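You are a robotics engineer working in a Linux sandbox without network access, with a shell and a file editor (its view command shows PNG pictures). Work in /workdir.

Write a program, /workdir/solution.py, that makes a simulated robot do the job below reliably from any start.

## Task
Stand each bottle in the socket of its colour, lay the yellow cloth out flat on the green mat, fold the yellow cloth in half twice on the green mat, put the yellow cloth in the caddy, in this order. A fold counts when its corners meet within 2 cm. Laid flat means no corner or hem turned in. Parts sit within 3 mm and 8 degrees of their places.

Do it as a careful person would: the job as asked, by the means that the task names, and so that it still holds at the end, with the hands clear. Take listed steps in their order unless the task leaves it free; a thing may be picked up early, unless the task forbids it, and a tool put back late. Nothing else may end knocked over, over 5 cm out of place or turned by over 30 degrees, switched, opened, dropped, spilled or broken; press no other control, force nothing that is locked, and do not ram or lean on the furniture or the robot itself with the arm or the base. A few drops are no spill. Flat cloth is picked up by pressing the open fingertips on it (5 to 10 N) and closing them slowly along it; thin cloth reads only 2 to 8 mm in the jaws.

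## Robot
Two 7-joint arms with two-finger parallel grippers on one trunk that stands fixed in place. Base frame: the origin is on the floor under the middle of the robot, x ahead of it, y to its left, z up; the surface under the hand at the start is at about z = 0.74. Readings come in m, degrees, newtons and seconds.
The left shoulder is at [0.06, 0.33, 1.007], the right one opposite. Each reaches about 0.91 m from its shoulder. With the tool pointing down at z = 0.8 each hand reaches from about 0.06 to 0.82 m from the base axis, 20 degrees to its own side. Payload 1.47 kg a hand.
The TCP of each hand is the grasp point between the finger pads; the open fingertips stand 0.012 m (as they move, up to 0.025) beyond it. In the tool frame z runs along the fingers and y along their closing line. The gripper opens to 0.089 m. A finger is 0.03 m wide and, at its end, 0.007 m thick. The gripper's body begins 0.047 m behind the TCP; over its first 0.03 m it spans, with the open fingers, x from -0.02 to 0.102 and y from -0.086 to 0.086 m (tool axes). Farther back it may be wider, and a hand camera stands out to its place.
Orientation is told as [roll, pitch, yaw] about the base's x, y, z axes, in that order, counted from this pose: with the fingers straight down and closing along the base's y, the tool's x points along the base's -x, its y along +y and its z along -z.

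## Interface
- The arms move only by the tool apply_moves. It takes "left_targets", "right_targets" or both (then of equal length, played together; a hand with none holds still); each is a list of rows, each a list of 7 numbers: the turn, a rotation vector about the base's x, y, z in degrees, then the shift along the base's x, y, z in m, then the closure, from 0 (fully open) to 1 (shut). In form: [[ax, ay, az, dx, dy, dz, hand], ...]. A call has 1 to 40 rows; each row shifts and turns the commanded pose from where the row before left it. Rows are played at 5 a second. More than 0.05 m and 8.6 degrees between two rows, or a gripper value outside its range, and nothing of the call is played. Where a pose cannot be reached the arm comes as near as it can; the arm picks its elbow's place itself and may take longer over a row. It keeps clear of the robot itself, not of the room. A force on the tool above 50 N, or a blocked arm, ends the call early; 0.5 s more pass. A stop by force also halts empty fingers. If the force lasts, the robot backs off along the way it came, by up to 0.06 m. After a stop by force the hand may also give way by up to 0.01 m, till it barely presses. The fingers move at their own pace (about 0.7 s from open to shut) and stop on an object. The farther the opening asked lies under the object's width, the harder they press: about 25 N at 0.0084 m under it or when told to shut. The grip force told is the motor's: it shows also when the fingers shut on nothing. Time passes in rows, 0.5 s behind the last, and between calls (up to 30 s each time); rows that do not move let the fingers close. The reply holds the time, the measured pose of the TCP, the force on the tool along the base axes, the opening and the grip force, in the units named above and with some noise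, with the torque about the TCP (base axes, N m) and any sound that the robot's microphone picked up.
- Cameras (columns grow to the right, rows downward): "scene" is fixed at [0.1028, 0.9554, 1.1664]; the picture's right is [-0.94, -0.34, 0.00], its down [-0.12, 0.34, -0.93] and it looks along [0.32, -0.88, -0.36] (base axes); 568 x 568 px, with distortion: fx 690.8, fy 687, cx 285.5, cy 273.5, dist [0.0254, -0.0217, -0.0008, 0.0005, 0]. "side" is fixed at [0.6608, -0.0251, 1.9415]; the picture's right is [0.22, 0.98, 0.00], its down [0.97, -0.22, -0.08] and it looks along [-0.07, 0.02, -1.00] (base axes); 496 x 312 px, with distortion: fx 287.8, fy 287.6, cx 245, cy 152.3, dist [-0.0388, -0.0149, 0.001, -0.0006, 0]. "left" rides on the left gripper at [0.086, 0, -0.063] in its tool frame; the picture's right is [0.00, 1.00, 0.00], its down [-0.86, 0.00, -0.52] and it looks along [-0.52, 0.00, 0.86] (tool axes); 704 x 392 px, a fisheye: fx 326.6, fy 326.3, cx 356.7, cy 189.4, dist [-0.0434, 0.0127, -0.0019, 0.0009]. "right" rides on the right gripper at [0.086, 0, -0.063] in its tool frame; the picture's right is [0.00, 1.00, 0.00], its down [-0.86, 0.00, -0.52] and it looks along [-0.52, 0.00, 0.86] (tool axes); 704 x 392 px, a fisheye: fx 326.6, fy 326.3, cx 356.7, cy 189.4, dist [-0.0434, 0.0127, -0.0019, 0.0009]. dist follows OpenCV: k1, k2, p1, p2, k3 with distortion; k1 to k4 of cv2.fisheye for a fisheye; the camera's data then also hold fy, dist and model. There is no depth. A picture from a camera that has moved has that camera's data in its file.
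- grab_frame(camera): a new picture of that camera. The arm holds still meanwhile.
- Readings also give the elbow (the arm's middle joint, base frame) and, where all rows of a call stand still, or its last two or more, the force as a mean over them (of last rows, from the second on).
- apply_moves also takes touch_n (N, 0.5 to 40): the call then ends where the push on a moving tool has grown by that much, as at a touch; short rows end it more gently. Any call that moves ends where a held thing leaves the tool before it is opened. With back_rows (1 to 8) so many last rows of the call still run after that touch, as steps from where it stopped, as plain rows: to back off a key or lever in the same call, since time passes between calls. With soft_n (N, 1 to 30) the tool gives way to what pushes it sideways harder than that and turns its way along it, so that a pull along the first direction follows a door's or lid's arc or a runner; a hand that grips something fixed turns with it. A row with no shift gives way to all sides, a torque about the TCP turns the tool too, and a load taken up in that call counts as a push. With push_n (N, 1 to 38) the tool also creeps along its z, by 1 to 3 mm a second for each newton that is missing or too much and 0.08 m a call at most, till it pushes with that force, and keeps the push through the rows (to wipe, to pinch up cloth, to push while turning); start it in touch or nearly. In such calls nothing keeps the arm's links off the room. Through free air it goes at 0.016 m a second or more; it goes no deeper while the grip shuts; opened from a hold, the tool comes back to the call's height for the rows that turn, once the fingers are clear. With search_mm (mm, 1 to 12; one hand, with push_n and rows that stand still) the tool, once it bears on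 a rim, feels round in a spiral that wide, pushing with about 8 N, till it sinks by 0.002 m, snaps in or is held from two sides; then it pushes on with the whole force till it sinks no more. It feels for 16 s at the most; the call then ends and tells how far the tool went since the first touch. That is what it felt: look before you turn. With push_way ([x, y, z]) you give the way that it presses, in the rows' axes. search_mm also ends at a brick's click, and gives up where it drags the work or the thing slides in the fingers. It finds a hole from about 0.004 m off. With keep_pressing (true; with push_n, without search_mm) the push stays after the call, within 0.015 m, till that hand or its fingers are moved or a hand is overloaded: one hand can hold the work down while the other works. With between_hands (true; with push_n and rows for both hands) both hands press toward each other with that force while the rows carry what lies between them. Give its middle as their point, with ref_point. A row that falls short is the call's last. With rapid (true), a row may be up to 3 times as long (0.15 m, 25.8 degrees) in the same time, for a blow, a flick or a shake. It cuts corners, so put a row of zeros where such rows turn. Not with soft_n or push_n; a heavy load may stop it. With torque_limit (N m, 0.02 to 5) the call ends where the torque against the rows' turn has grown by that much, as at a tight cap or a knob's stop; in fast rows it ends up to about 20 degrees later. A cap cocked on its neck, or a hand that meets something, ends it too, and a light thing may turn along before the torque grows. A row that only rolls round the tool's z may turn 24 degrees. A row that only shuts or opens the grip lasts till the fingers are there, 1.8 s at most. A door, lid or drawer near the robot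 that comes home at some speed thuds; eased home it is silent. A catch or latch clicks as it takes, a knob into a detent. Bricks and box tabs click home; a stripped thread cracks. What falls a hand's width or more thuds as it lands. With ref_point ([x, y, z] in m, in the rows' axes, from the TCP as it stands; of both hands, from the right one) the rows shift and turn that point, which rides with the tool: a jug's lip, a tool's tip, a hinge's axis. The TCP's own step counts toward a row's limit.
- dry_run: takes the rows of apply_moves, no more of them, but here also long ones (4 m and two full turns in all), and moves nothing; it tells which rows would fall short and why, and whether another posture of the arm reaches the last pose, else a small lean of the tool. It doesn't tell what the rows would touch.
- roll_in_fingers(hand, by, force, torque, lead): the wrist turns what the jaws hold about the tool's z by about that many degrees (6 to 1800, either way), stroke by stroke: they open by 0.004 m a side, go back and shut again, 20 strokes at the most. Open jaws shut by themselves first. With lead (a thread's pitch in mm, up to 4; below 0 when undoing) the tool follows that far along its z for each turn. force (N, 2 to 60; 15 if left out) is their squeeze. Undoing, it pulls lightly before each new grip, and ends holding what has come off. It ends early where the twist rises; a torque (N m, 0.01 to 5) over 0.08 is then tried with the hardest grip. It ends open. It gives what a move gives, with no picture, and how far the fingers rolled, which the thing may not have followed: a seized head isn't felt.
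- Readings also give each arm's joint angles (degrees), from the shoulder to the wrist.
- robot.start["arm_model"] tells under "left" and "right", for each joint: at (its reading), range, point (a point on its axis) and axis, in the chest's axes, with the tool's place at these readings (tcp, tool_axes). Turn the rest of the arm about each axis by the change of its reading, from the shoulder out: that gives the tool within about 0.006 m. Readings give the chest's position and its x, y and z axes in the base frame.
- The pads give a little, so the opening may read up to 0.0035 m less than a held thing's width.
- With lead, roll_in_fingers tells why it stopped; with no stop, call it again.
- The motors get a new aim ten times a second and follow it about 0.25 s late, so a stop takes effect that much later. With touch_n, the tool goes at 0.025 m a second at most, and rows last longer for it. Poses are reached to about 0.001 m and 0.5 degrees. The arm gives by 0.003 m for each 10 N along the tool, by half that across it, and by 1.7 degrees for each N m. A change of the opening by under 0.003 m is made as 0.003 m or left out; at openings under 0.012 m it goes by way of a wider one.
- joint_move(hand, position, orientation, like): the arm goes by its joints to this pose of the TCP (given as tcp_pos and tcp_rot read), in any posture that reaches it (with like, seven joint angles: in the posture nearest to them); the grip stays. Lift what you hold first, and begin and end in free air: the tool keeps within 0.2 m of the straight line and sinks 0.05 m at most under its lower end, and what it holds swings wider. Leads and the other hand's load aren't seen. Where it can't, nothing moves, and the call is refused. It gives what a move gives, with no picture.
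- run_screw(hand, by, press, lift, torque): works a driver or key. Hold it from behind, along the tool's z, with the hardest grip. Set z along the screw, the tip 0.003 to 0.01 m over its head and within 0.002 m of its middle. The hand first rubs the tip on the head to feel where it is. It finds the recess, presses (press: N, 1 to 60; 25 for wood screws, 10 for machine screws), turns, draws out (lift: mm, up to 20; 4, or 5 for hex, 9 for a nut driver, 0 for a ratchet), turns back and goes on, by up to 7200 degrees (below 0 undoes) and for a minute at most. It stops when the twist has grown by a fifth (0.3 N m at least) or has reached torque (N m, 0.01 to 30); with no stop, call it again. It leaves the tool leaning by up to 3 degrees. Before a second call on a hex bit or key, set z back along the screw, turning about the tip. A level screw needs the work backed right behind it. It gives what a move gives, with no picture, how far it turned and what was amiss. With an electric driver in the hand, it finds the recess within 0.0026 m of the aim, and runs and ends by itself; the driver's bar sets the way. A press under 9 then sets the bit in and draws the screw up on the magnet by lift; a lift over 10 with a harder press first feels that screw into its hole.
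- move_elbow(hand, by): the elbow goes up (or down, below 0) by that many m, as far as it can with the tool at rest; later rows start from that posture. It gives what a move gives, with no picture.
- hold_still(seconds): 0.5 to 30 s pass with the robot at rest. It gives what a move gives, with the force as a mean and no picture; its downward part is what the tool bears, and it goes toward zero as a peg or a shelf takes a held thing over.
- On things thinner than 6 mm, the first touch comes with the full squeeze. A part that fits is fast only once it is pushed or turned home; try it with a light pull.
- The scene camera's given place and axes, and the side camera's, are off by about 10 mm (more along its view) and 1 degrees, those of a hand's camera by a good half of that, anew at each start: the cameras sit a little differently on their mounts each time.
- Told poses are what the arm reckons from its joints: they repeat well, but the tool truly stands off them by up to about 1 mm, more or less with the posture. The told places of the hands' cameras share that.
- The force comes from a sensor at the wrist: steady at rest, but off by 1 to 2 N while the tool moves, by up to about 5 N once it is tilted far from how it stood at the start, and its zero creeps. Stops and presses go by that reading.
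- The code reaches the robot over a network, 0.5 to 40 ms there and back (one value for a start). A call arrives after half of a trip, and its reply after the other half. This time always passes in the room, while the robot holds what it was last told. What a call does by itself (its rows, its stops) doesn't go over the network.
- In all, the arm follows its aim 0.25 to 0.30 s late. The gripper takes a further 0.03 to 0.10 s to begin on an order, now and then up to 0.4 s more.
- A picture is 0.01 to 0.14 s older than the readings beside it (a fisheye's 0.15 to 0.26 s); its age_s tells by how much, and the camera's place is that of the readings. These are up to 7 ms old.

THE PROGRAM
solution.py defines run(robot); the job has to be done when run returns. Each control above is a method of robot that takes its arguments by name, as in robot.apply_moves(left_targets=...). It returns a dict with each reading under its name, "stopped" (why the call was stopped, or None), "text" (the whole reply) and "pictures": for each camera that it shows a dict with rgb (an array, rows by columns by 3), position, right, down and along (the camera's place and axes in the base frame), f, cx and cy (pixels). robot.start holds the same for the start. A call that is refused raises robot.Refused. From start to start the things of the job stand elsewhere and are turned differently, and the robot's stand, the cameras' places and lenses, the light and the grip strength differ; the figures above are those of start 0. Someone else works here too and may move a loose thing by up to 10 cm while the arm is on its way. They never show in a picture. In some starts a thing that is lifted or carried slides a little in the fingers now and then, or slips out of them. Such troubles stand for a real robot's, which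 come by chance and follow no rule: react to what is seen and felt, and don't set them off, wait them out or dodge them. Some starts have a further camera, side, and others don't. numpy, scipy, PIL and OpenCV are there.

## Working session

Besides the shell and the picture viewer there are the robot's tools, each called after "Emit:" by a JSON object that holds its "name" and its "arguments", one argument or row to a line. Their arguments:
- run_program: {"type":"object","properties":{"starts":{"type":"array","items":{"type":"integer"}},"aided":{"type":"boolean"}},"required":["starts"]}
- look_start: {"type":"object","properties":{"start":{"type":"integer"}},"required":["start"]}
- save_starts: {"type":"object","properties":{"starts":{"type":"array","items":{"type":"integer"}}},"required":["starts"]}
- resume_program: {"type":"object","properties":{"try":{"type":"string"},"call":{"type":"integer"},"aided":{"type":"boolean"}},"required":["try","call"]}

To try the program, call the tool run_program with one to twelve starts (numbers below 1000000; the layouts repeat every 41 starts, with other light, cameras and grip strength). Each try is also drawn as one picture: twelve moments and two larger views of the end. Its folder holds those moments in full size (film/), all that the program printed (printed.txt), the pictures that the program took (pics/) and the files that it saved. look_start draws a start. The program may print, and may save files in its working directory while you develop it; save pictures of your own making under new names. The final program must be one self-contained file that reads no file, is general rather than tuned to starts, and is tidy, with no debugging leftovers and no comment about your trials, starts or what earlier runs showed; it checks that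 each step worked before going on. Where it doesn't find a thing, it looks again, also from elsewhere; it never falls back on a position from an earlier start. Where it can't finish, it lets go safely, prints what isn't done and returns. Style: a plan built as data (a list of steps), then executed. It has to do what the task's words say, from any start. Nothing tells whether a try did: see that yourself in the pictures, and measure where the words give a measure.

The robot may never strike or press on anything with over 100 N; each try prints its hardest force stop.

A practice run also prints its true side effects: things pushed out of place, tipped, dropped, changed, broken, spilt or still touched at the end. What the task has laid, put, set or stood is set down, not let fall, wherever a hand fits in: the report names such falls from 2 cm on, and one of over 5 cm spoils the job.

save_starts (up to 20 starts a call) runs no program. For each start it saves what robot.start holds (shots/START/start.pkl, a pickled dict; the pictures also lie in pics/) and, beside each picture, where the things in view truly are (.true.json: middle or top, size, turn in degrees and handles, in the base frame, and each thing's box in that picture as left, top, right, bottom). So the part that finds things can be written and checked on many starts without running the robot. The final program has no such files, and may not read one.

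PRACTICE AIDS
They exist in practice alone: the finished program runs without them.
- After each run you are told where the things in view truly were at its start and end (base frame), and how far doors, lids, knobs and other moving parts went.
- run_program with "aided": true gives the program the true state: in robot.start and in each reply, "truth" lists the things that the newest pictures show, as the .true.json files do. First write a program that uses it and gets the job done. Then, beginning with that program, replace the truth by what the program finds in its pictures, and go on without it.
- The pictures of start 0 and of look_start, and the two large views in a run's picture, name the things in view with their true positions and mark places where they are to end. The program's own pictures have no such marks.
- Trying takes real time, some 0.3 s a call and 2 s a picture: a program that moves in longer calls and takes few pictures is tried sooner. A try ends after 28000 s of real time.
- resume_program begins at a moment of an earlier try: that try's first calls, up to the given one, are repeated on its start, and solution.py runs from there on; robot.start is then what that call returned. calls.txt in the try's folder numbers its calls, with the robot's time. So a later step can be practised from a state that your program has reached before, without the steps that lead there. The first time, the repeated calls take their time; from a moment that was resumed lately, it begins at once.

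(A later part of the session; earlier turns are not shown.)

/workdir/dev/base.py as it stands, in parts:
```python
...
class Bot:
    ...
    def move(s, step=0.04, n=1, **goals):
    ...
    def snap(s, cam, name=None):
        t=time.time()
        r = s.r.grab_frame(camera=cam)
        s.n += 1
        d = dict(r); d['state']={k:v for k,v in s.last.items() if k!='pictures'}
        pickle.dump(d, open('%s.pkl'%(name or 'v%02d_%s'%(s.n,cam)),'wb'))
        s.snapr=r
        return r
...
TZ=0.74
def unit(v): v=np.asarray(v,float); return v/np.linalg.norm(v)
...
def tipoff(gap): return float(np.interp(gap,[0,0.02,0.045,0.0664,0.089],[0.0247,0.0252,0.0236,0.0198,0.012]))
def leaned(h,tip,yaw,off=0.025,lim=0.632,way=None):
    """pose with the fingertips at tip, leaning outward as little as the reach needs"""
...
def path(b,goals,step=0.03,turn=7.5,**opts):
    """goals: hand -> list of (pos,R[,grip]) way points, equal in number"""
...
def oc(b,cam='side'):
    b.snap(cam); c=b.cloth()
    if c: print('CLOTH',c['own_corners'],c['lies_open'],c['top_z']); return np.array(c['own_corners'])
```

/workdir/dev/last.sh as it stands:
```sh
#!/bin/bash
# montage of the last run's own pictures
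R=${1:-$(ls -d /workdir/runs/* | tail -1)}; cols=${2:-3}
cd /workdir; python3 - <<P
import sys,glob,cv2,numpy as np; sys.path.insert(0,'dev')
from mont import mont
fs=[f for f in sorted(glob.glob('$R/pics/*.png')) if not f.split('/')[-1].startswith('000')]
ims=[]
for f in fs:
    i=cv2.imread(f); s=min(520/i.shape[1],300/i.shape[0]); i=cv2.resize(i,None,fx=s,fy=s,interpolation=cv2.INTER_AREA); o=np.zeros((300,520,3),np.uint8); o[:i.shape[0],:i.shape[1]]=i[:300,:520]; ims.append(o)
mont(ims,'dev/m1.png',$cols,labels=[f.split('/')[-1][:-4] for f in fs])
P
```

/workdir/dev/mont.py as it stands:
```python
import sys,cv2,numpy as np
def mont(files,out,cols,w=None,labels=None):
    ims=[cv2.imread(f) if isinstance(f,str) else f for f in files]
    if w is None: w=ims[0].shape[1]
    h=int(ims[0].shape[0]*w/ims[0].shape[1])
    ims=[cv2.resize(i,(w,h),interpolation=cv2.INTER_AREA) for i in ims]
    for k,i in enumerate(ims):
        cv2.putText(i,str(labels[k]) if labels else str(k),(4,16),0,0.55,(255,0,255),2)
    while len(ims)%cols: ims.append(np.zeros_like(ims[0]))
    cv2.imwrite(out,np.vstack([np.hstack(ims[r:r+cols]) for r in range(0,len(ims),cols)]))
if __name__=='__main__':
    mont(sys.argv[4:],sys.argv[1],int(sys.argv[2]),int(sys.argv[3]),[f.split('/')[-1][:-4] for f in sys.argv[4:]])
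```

View /workdir/dev/m2.png

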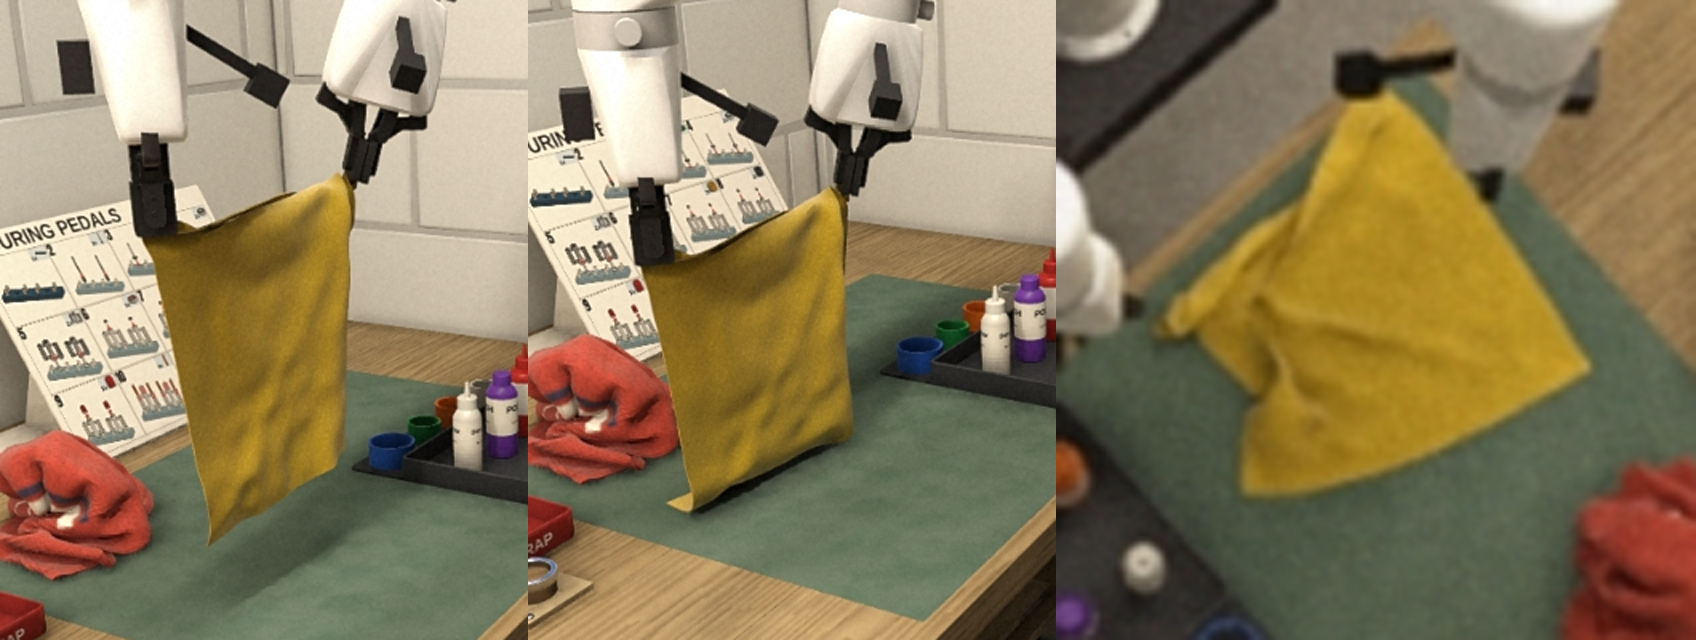

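```bash
cd /workdir; cat >> dev/base.py <<'E'
def ang(v): return float(np.degrees(np.arctan2(v[1],v[0])))
def pinch2(b,P,yaw,gap=0.035,n=8,push=7,up=0.07):
    g=1-gap/0.089; pr={}
    for h in P:
        p,R=leaned(h,[P[h][0],P[h][1],TZ],yaw[h],tipoff(gap))
        low=0.015*abs(R[2,0])+(gap/2+0.007)*abs(R[2,1]); pr[h]=(p+[0,0,low],R)
    path(b,{h:[(p+[0,0,up],R,g),(p+[0,0,0.008],R,g)] for h,(p,R) in pr.items()},step=0.04)
    for h,(p,R) in pr.items():
        b.move(**{h:(p-[0,0,0.01],R)},step=0.004,touch_n=3)
        b.move(**{h:(None,None,None)},n=2,push_n=push,push_way=[0,0,-1])
        b.move(**{h:(None,None,1.0)},n=n,push_n=push,push_way=[0,0,-1])
E
cat > dev/t8.py <<'E'
def run(robot):
    b=Bot(robot)
    A=np.array([0.476,0.143]); B=np.array([0.591,0.435]); e=unit(B-A); nn=np.array([-e[1],e[0]])
    a=ang(e)
    path(b,{'right':[leaned('right',[0.45,0.17,0.9],a-180)],'left':[leaned('left',[0.55,0.43,0.9],a)]},step=0.045)
    pinch2(b,{'right':A+0.016*e+0.012*nn,'left':B-0.016*e+0.012*nn},{'right':a-180,'left':a},0.032)
    b.snap('left'); b.snap('right')
    d=np.linalg.norm(B-A)-0.032-0.006; y=0.18
    def both(pts,**k):
        path(b,{'right':[leaned('right',[x,y,z],-90) for x,z in pts],'left':[leaned('left',[x,y+d,z],90) for x,z in pts]},**k)
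    both([(0.45,0.9),(0.45,1.09)],step=0.04)
    oc(b,'scene')
    both([(0.64,1.07),(0.64,1.04),(0.55,1.0)],step=0.04)
    oc(b,'scene')
    both([(0.34,0.77),(0.31,0.748)],step=0.04)
    oc(b,'side'); b.snap('left'); b.snap('right')
    b.move(left=(None,None,0.65),right=(None,None,0.65),n=3)
    b.snap('left'); b.snap('right')
    path(b,{'right':[leaned('right',[0.31,y,0.82],-90),leaned('right',[0.31,y-0.15,0.95],-90)],'left':[leaned('left',[0.31,y+d,0.82],90),leaned('left',[0.42,0.3,1.05],0)]},step=0.045)
    oc(b,'left'); oc(b,'side')
E
cat dev/base.py dev/t8.py > solution.py
```

```text
(no output)
```

Emit:
{"name": "resume_program", "arguments": {
  "try": "runs/011_start1",
  "call": 44,
  "aided": true
}}

```text
start 1: the program ran to its end; ended at 105 s after 24 calls; force stops 0; side effects: none; picture: runs/012_start1/film.png
truly, at the start (base frame, m): bike wash bottle middle [0.368, -0.117, 0.803], turned -110.0 degrees; wet lube bottle middle [0.36, -0.039, 0.799], turned -97.0 degrees; chain cleaner bottle middle [0.37, 0.035, 0.798], turned -84.0 degrees; dry lube bottle middle [0.472, 0.037, 0.799], turned -70.0 degrees; frame polish bottle middle [0.465, -0.035, 0.794], turned -70.0 degrees; tyre sealant bottle middle [0.474, -0.115, 0.801], turned -70.0 degrees; yellow cloth middle [0.503, 0.299, 0.76], its own corners [[0.525, 0.154, 0.741], [0.514, 0.3, 0.741], [0.388, 0.401, 0.741], [0.598, 0.312, 0.741]], 30% lying open; green mat top [0.56, 0.125, 0.74], turned -90.0 degrees; caddy top [0.425, -0.041, 0.744], turned -90.0 degrees; folded red jersey middle [0.455, -0.375, 0.771], turned -89.0 degrees; care caddy middle [0.46, -0.075, 0.755], turned -90.0 degrees; folded red jersey middle [0.465, -0.37, 0.75], turned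 -91.0 degrees
truly, at the end (base frame, m): bike wash bottle middle [0.368, -0.117, 0.803], turned -110.0 degrees; wet lube bottle middle [0.36, -0.039, 0.799], turned -97.0 degrees; chain cleaner bottle middle [0.37, 0.035, 0.798], turned -84.0 degrees; dry lube bottle middle [0.472, 0.037, 0.799], turned -70.0 degrees; frame polish bottle middle [0.465, -0.035, 0.794], turned -70.0 degrees; tyre sealant bottle middle [0.474, -0.115, 0.801], turned -70.0 degrees; yellow cloth middle [0.387, 0.416, 0.755], its own corners [[0.444, 0.466, 0.741], [0.476, 0.446, 0.747], [0.273, 0.459, 0.751], [0.478, 0.44, 0.741]], 24% lying open; green mat top [0.56, 0.125, 0.74], turned -90.0 degrees; caddy top [0.425, -0.041, 0.744], turned -90.0 degrees; care caddy middle [0.46, -0.075, 0.755], turned -90.0 degrees
n9 t76.4 r1 r[0.4496, 0.1705, 0.9252] F[-0.6, 0.3, 0.4] g30.8/0 l[0.5499, 0.431, 0.9248] F[0.1, 0.1, -0.4] g31.2/0 
n5 t78.8 r2 r[0.4708, 0.1622, 0.7728] F[-0.4, 0.3, 0.4] g30.8/0 l[0.5739, 0.4238, 0.7723] F[-0.2, 0.1, -0.3] g31.2/0 
n5 t80.0 r2 r[0.4708, 0.1623, 0.7682] F[0.0, 0.1, 1.2] g30.8/0 TOUCH
n2 t81.0 r2 r[0.4715, 0.1635, 0.7679] F[-1.3, -1.0, 6.0] g30.8/0 
n8 t84.8 r6 r[0.4715, 0.1644, 0.7675] F[-0.8, 0.7, 6.0] g1.5/28 
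n5 t86.1 r2 l[0.5743, 0.4243, 0.7667] F[0.0, 0.2, 0.5] g31.2/0 TOUCH
n2 t87.1 r2 l[0.5748, 0.4244, 0.7664] F[-1.4, 0.2, 8.1] g31.7/1 
n8 t90.9 r8 l[0.5759, 0.4247, 0.7667] F[-0.1, -0.5, 7.5] g2.4/28 
n11 t94.1 r9 r[0.448, 0.1767, 1.1146] F[-0.2, 0.0, 0.4] g0.0/22 l[0.4482, 0.4555, 1.1099] F[-0.2, 0.0, -0.7] g2.4/28  stopped in row 11 (right hand): the held thing left the tool; the commanded pose is now th
CLOTH [[0.446, 0.501, 0.75], [0.485, 0.546, 0.854], [0.448, 0.463, 1.084], [0.432, 0.58, 0.863]] 0.13 1.098
n9 t95.3 r2 r[0.4769, 0.1762, 1.1113] F[-0.6, 0.1, 0.3] g0.0/23 l[0.4779, 0.4557, 1.1073] F[0.0, -0.2, -0.5] g2.4/28  stopped in row 1 (right hand): the held thing left the tool; the commanded pose is now the
CLOTH [[0.444, 0.463, 0.741], [0.486, 0.482, 0.824], [0.478, 0.463, 1.082], [0.493, 0.444, 0.808]] 0.1 1.096
n10 t98.7 r9 r[0.311, 0.1788, 0.7725] F[0.0, 0.2, 0.2] g0.0/23 l[0.3101, 0.4555, 0.7742] F[0.7, 0.1, 2.6] g2.4/28 
CLOTH [[0.444, 0.466, 0.741], [0.475, 0.447, 0.748], [0.311, 0.463, 0.748], [0.478, 0.44, 0.741]] 0.23 0.803
n3 t101.2 r8 l[0.3105, 0.4557, 0.7727] F[-0.2, -0.2, -0.6] g31.7/0 r[0.3094, 0.1795, 0.7724] F[0.0, 0.4, 0.1] g30.8/0 
n14 t104.6 r4 r[0.3105, 0.0296, 0.9744] F[0.2, 0.3, 0.2] g30.8/0 l[0.4202, 0.2996, 1.0757] F[-0.3, 0.4, -0.6] g31.7/0 
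CLOTH [[0.444, 0.466, 0.741], [0.476, 0.446, 0.747], [0.273, 0.459, 0.751], [0.478, 0.44, 0.741]] 0.24 0.805
CLOTH [[0.444, 0.466, 0.741], [0.476, 0.446, 0.747], [0.273, 0.459, 0.751], [0.478, 0.44, 0.741]] 0.24 0.805
```

```bash
cd /workdir; dev/last.sh
```

```text
(no output)
```

View /workdir/dev/m1.png

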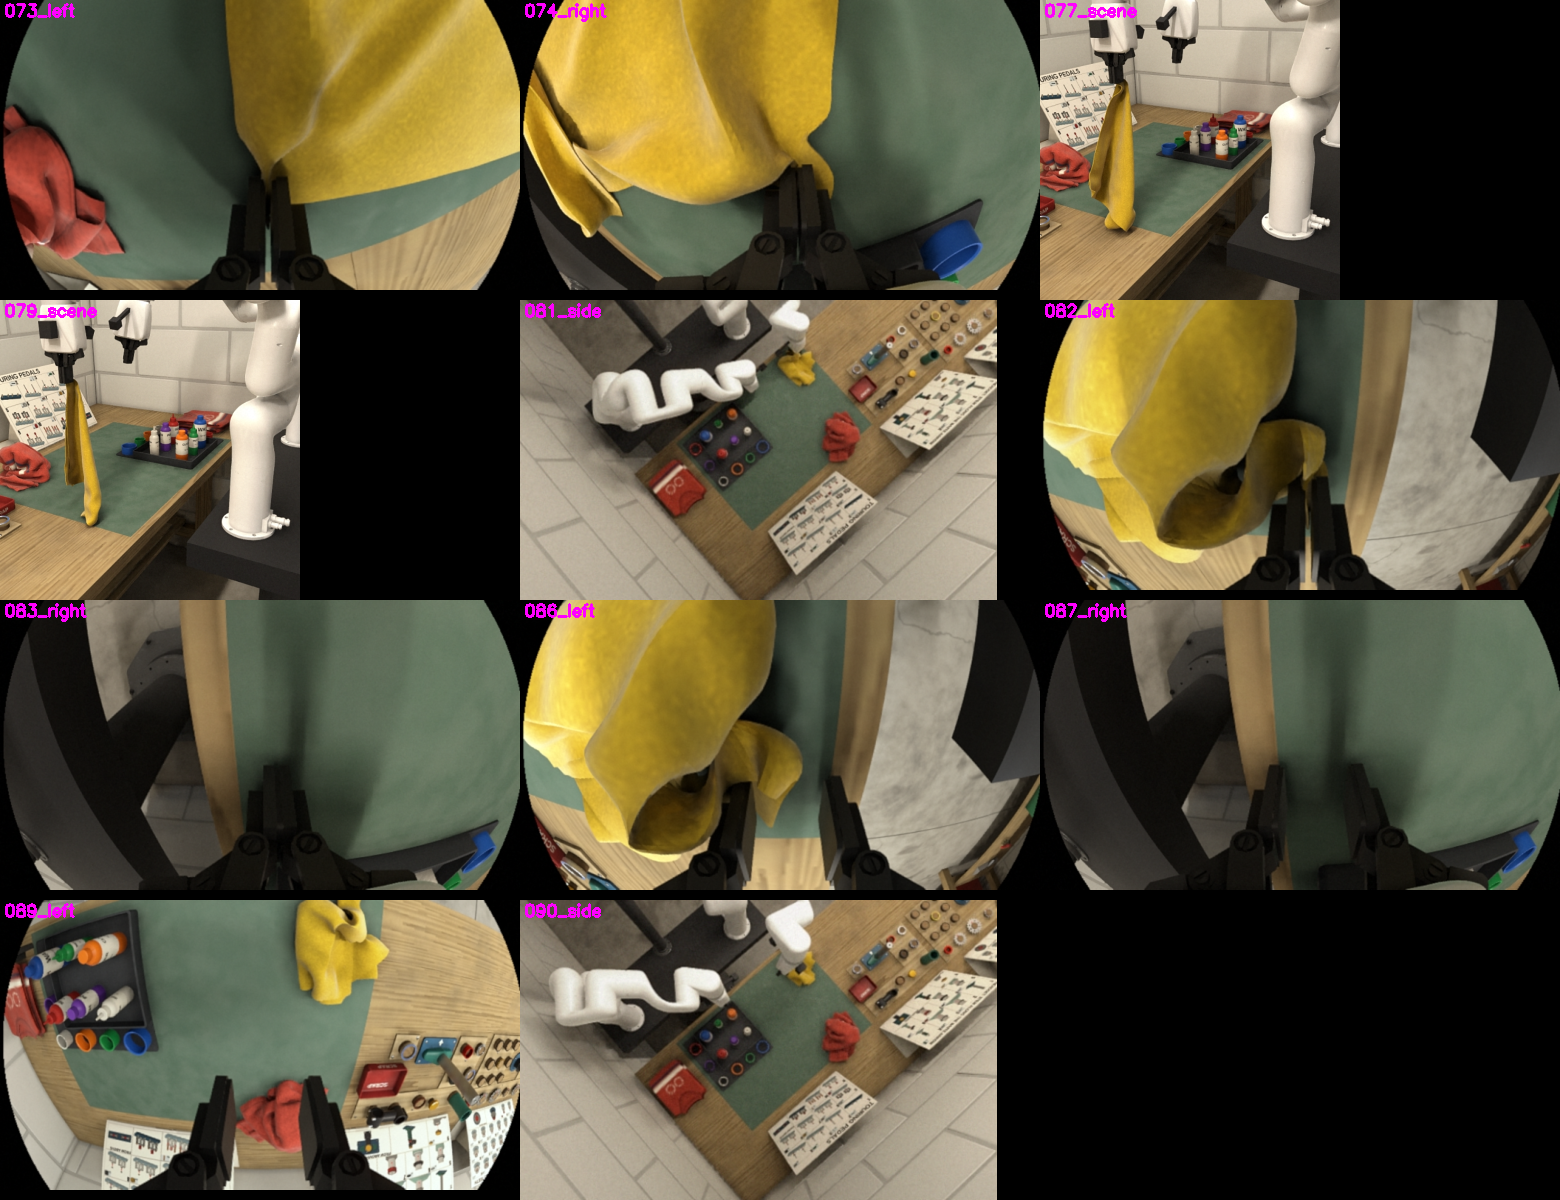

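```bash
cd /workdir; R=runs/012_start1; cat $R/calls.txt | tail -25 | head -14| tr '\n' ';'; cat > dev/t8.py <<'E'
def run(robot):
    b=Bot(robot); b.grip['left']=1.0; b.grip['right']=1.0
    A=np.array([0.476,0.143]); B=np.array([0.591,0.435])
    d=np.linalg.norm(B-A)-0.032-0.006; y=0.18
    def both(pts,**k):
        path(b,{'right':[leaned('right',[x,y,z],-90) for x,z in pts],'left':[leaned('left',[x,y+d,z],90) for x,z in pts]},**k)
        if b.last['stopped']: raise SystemExit
    both([(0.48,0.8)],step=0.04); b.snap('right')
    both([(0.45,0.9)],step=0.04); b.snap('right')
    both([(0.45,1.0)],step=0.04)
    both([(0.45,1.09)],step=0.04); b.snap('right')
    oc(b,'scene')
    both([(0.64,1.07),(0.64,1.04),(0.55,1.0)],step=0.04)
    oc(b,'scene')
    both([(0.34,0.77),(0.31,0.748)],step=0.04)
    oc(b,'side'); b.snap('left'); b.snap('right')
    b.move(left=(None,None,0.65),right=(None,None,0.65),n=3)
    b.snap('left'); b.snap('right')
    path(b,{'right':[leaned('right',[0.31,y,0.82],-90),leaned('right',[0.31,y-0.15,0.95],-90)],'left':[leaned('left',[0.31,y+d,0.82],90),leaned('left',[0.42,0.3,1.05],0)]},step=0.045)
    oc(b,'left'); oc(b,'side')
E
cat dev/base.py dev/t8.py > solution.py
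```

```text
44 73.9 s apply_moves;45 76.4 s apply_moves;46 78.8 s apply_moves;47 80.0 s apply_moves;48 81.0 s apply_moves;49 84.8 s apply_moves;50 86.1 s apply_moves;51 87.1 s apply_moves;52 90.9 s apply_moves;53 90.9 s grab_frame;54 90.9 s grab_frame;55 94.1 s apply_moves;56 94.1 s grab_frame;57 95.3 s apply_moves;
```

Emit:
{"name": "resume_program", "arguments": {
  "try": "runs/012_start1",
  "call": 52,
  "aided": true
}}

```text
start 1: the program ran to its end; ended at 92 s after 1 calls; force stops 0; side effects: care cloth is still touched; picture: runs/013_start1/film.png
truly, at the start (base frame, m): bike wash bottle middle [0.368, -0.117, 0.803], turned -110.0 degrees; wet lube bottle middle [0.36, -0.039, 0.799], turned -97.0 degrees; chain cleaner bottle middle [0.37, 0.035, 0.798], turned -84.0 degrees; dry lube bottle middle [0.472, 0.037, 0.799], turned -70.0 degrees; frame polish bottle middle [0.465, -0.035, 0.794], turned -70.0 degrees; tyre sealant bottle middle [0.474, -0.115, 0.801], turned -70.0 degrees; yellow cloth middle [0.503, 0.299, 0.76], its own corners [[0.525, 0.154, 0.741], [0.514, 0.3, 0.741], [0.388, 0.401, 0.741], [0.598, 0.312, 0.741]], 30% lying open; green mat top [0.56, 0.125, 0.74], turned -90.0 degrees; caddy top [0.425, -0.041, 0.744], turned -90.0 degrees; folded red jersey middle [0.455, -0.375, 0.771], turned -89.0 degrees; care caddy middle [0.46, -0.075, 0.755], turned -90.0 degrees; folded red jersey middle [0.465, -0.37, 0.75], turned -91.0 degrees
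truly, at the end (base frame, m): bike wash bottle middle [0.368, -0.117, 0.803], turned -110.0 degrees; wet lube bottle middle [0.36, -0.039, 0.799], turned -97.0 degrees; chain cleaner bottle middle [0.37, 0.035, 0.798], turned -84.0 degrees; dry lube bottle middle [0.472, 0.037, 0.799], turned -70.0 degrees; frame polish bottle middle [0.465, -0.035, 0.794], turned -70.0 degrees; tyre sealant bottle middle [0.474, -0.115, 0.801], turned -70.0 degrees; yellow cloth middle [0.407, 0.32, 0.752], its own corners [[0.338, 0.176, 0.741], [0.513, 0.169, 0.743], [0.479, 0.463, 0.794], [0.305, 0.461, 0.75]], 55% lying open; green mat top [0.56, 0.125, 0.74], turned -90.0 degrees; caddy top [0.425, -0.041, 0.744], turned -90.0 degrees; new bearing middle [0.588, 0.613, 0.762], turned -90.0 degrees; scrap tin middle [0.675, 0.575, 0.754], turned -90.0 degrees; care caddy middle [0.46, -0.075, 0.755], turned -90.0 degrees; red junior jersey middle [0.773, 0.35, 0.772], its own corners (two of the hem, then the upper outer ends) [[0.694, 0.345, 0.741], [0.766, 0.354, 0.741], [0.822, 0.251, 0.741], [0.718, 0.427, 0.741]], the middle of its top edge [0.857, 0.327, 0.745], 21% lying open; short black stem middle [0.78, 0.623, 0.778], turned 0.0 degrees; red steerer sleeve middle [0.59, 0.83, 0.765], turned -90.0 degrees; rusty bearing middle [0.762, 0.733, 0.762], turned -90.0 degrees
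n3 t92.4 r4 r[0.4798, 0.1799, 0.8244] F[-0.4, 0.3, 0.1] g0.0/23 l[0.4785, 0.4549, 0.8197] F[0.0, -0.3, -0.4] g2.4/28  stopped in row 3 (right hand): the held thing left the tool; the commanded pose is now the
```

```bash
cd /workdir; dev/last.sh
```

```text
Traceback (most recent call last):
  File "<stdin>", line 7, in <module>
  File "/workdir/dev/mont.py", line 4, in mont
    if w is None: w=ims[0].shape[1]
                    ~~~^^^
IndexError: list index out of range
```

View /workdir/dev/m1.png

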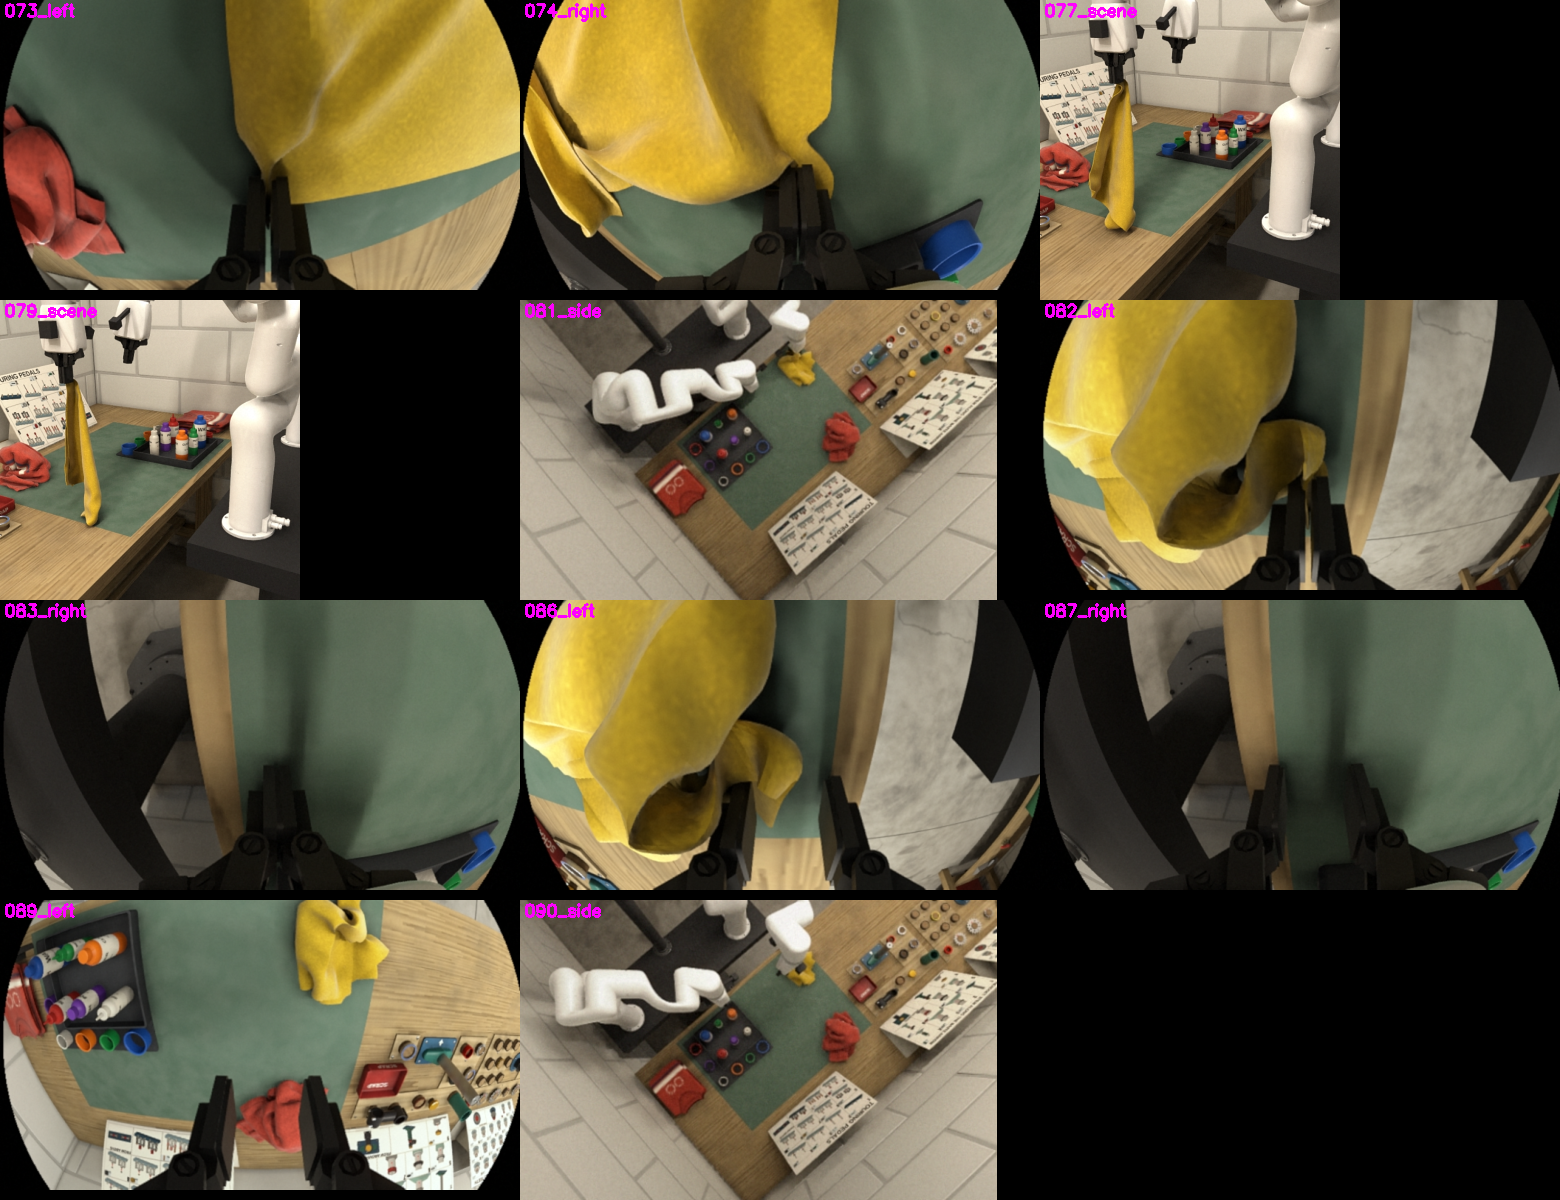

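```bash
cd /workdir; cat > dev/t8.py <<'E'
def run(robot):
    b=Bot(robot)
    A=np.array([0.476,0.143]); B=np.array([0.591,0.435]); e=unit(B-A); nn=np.array([-e[1],e[0]])
    a=ang(e)
    path(b,{'right':[leaned('right',[0.45,0.17,0.9],a-180)],'left':[leaned('left',[0.55,0.43,0.9],a)]},step=0.045)
    b.snap('right')
    pinch2(b,{'right':A+0.018*e+0.028*nn,'left':B-0.016*e+0.022*nn},{'right':a-180,'left':a},0.036)
    b.snap('left'); b.snap('right')
    d=np.linalg.norm(B-A)-0.034-0.008; y=0.18
    def both(pts,**k):
        path(b,{'right':[leaned('right',[x,y,z],-90) for x,z in pts],'left':[leaned('left',[x,y+d,z],90) for x,z in pts]},**k)
        if b.last['stopped']: raise SystemExit
    both([(0.45,0.9),(0.45,1.09)],step=0.04)
    oc(b,'scene')
    both([(0.64,1.07),(0.64,1.03),(0.55,0.99)],step=0.04)
    oc(b,'scene')
    both([(0.34,0.77),(0.31,0.748)],step=0.04)
    oc(b,'side'); b.snap('left'); b.snap('right')
    b.move(left=(None,None,0.65),right=(None,None,0.65),n=3)
    b.snap('left'); b.snap('right')
    path(b,{'right':[leaned('right',[0.31,y,0.82],-90),leaned('right',[0.31,y-0.15,0.95],-90)],'left':[leaned('left',[0.31,y+d,0.82],90),leaned('left',[0.42,0.3,1.05],0)]},step=0.045)
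    oc(b,'left'); oc(b,'side')
E
cat dev/base.py dev/t8.py > solution.py; rm dev/m1.png
```

```text
(no output)
```

Emit:
{"name": "resume_program", "arguments": {
  "try": "runs/011_start1",
  "call": 44,
  "aided": true
}}

```text
start 1: the program ran to its end; ended at 104 s after 25 calls; force stops 0; side effects: none; picture: runs/014_start1/film.png
truly, at the start (base frame, m): bike wash bottle middle [0.368, -0.117, 0.803], turned -110.0 degrees; wet lube bottle middle [0.36, -0.039, 0.799], turned -97.0 degrees; chain cleaner bottle middle [0.37, 0.035, 0.798], turned -84.0 degrees; dry lube bottle middle [0.472, 0.037, 0.799], turned -70.0 degrees; frame polish bottle middle [0.465, -0.035, 0.794], turned -70.0 degrees; tyre sealant bottle middle [0.474, -0.115, 0.801], turned -70.0 degrees; yellow cloth middle [0.503, 0.299, 0.76], its own corners [[0.525, 0.154, 0.741], [0.514, 0.3, 0.741], [0.388, 0.401, 0.741], [0.598, 0.312, 0.741]], 30% lying open; green mat top [0.56, 0.125, 0.74], turned -90.0 degrees; caddy top [0.425, -0.041, 0.744], turned -90.0 degrees; folded red jersey middle [0.455, -0.375, 0.771], turned -89.0 degrees; care caddy middle [0.46, -0.075, 0.755], turned -90.0 degrees; folded red jersey middle [0.465, -0.37, 0.75], turned -91.0 degrees
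truly, at the end (base frame, m): bike wash bottle middle [0.368, -0.117, 0.803], turned -110.0 degrees; wet lube bottle middle [0.36, -0.039, 0.799], turned -97.0 degrees; chain cleaner bottle middle [0.37, 0.035, 0.798], turned -84.0 degrees; dry lube bottle middle [0.472, 0.037, 0.799], turned -70.0 degrees; frame polish bottle middle [0.465, -0.035, 0.794], turned -70.0 degrees; tyre sealant bottle middle [0.474, -0.115, 0.801], turned -70.0 degrees; yellow cloth middle [0.477, 0.2, 0.753], its own corners [[0.557, 0.16, 0.759], [0.321, 0.166, 0.747], [0.581, 0.165, 0.751], [0.451, 0.245, 0.743]], 33% lying open; green mat top [0.56, 0.125, 0.74], turned -90.0 degrees; caddy top [0.425, -0.041, 0.744], turned -90.0 degrees; care caddy middle [0.46, -0.075, 0.755], turned -90.0 degrees
n9 t77.1 r2 r[0.4491, 0.1706, 0.9253] F[-0.3, 0.1, 0.4] g30.8/0 l[0.5499, 0.4301, 0.9255] F[0.0, 0.2, 0.1] g31.2/0 
n5 t79.5 r3 r[0.4572, 0.1696, 0.7726] F[-0.3, 0.5, 0.3] g36.3/0 l[0.5653, 0.4284, 0.7723] F[0.0, 0.1, 0.1] g35.6/0 
n5 t80.7 r2 r[0.4579, 0.1702, 0.7676] F[-0.6, 0.3, 1.3] g36.3/0 TOUCH
n2 t81.7 r2 r[0.4581, 0.1707, 0.7673] F[-1.5, -0.9, 6.6] g36.3/0 
n8 t85.3 r7 r[0.459, 0.1712, 0.7681] F[0.4, 1.2, 6.1] g8.8/27 
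n5 t86.6 r4 l[0.5657, 0.4284, 0.7666] F[-0.3, -0.3, 0.3] g35.6/0 TOUCH
n2 t87.6 r2 l[0.5662, 0.4283, 0.7661] F[-1.9, -0.4, 8.0] g36.1/1 
n8 t90.1 r6 l[0.5664, 0.4288, 0.766] F[-1.5, 0.0, 6.6] g0.0/23 
n10 t92.9 r6 r[0.4433, 0.176, 1.1074] F[-0.5, 0.4, 0.3] g2.0/29 l[0.4481, 0.4513, 1.1107] F[-0.4, 0.0, -0.7] g0.0/22 
CLOTH [[0.5, 0.137, 0.821], [0.458, 0.169, 1.063], [0.48, 0.152, 0.797], [0.402, 0.293, 0.751]] 0.21 1.088
n10 t95.8 r6 r[0.547, 0.1771, 1.0147] F[-0.3, 0.2, 0.3] g2.0/28 l[0.5505, 0.4518, 1.0149] F[-0.1, 0.0, -0.7] g0.0/22 
CLOTH [[0.663, 0.199, 0.749], [0.564, 0.17, 0.971], [0.65, 0.172, 0.741], [0.512, 0.252, 0.75]] 0.21 0.995
n9 t98.1 r7 r[0.3108, 0.1819, 0.7771] F[1.0, 1.2, 4.6] g2.0/28 l[0.3095, 0.4518, 0.7727] F[-0.2, 0.1, -0.5] g0.0/23 
CLOTH [[0.557, 0.161, 0.761], [0.324, 0.17, 0.744], [0.583, 0.167, 0.755], [0.45, 0.245, 0.742]] 0.33 0.781
n3 t100.8 r4 l[0.3098, 0.4518, 0.773] F[0.1, -0.1, -0.3] g30.8/0 r[0.3104, 0.1821, 0.7772] F[-0.6, -0.1, 0.7] g30.8/0 
n14 t104.2 r3 r[0.3094, 0.0278, 0.9705] F[-0.6, -0.1, 0.6] g30.8/0 l[0.4205, 0.2992, 1.0756] F[-0.4, -0.2, -0.6] g30.8/0 
CLOTH [[0.557, 0.16, 0.759], [0.321, 0.166, 0.747], [0.581, 0.165, 0.751], [0.451, 0.245, 0.743]] 0.33 0.778
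CLOTH [[0.557, 0.16, 0.759], [0.321, 0.166, 0.747], [0.581, 0.165, 0.751], [0.451, 0.245, 0.743]] 0.33 0.778
```

```bash
cd /workdir; dev/last.sh
```

```text
(no output)
```

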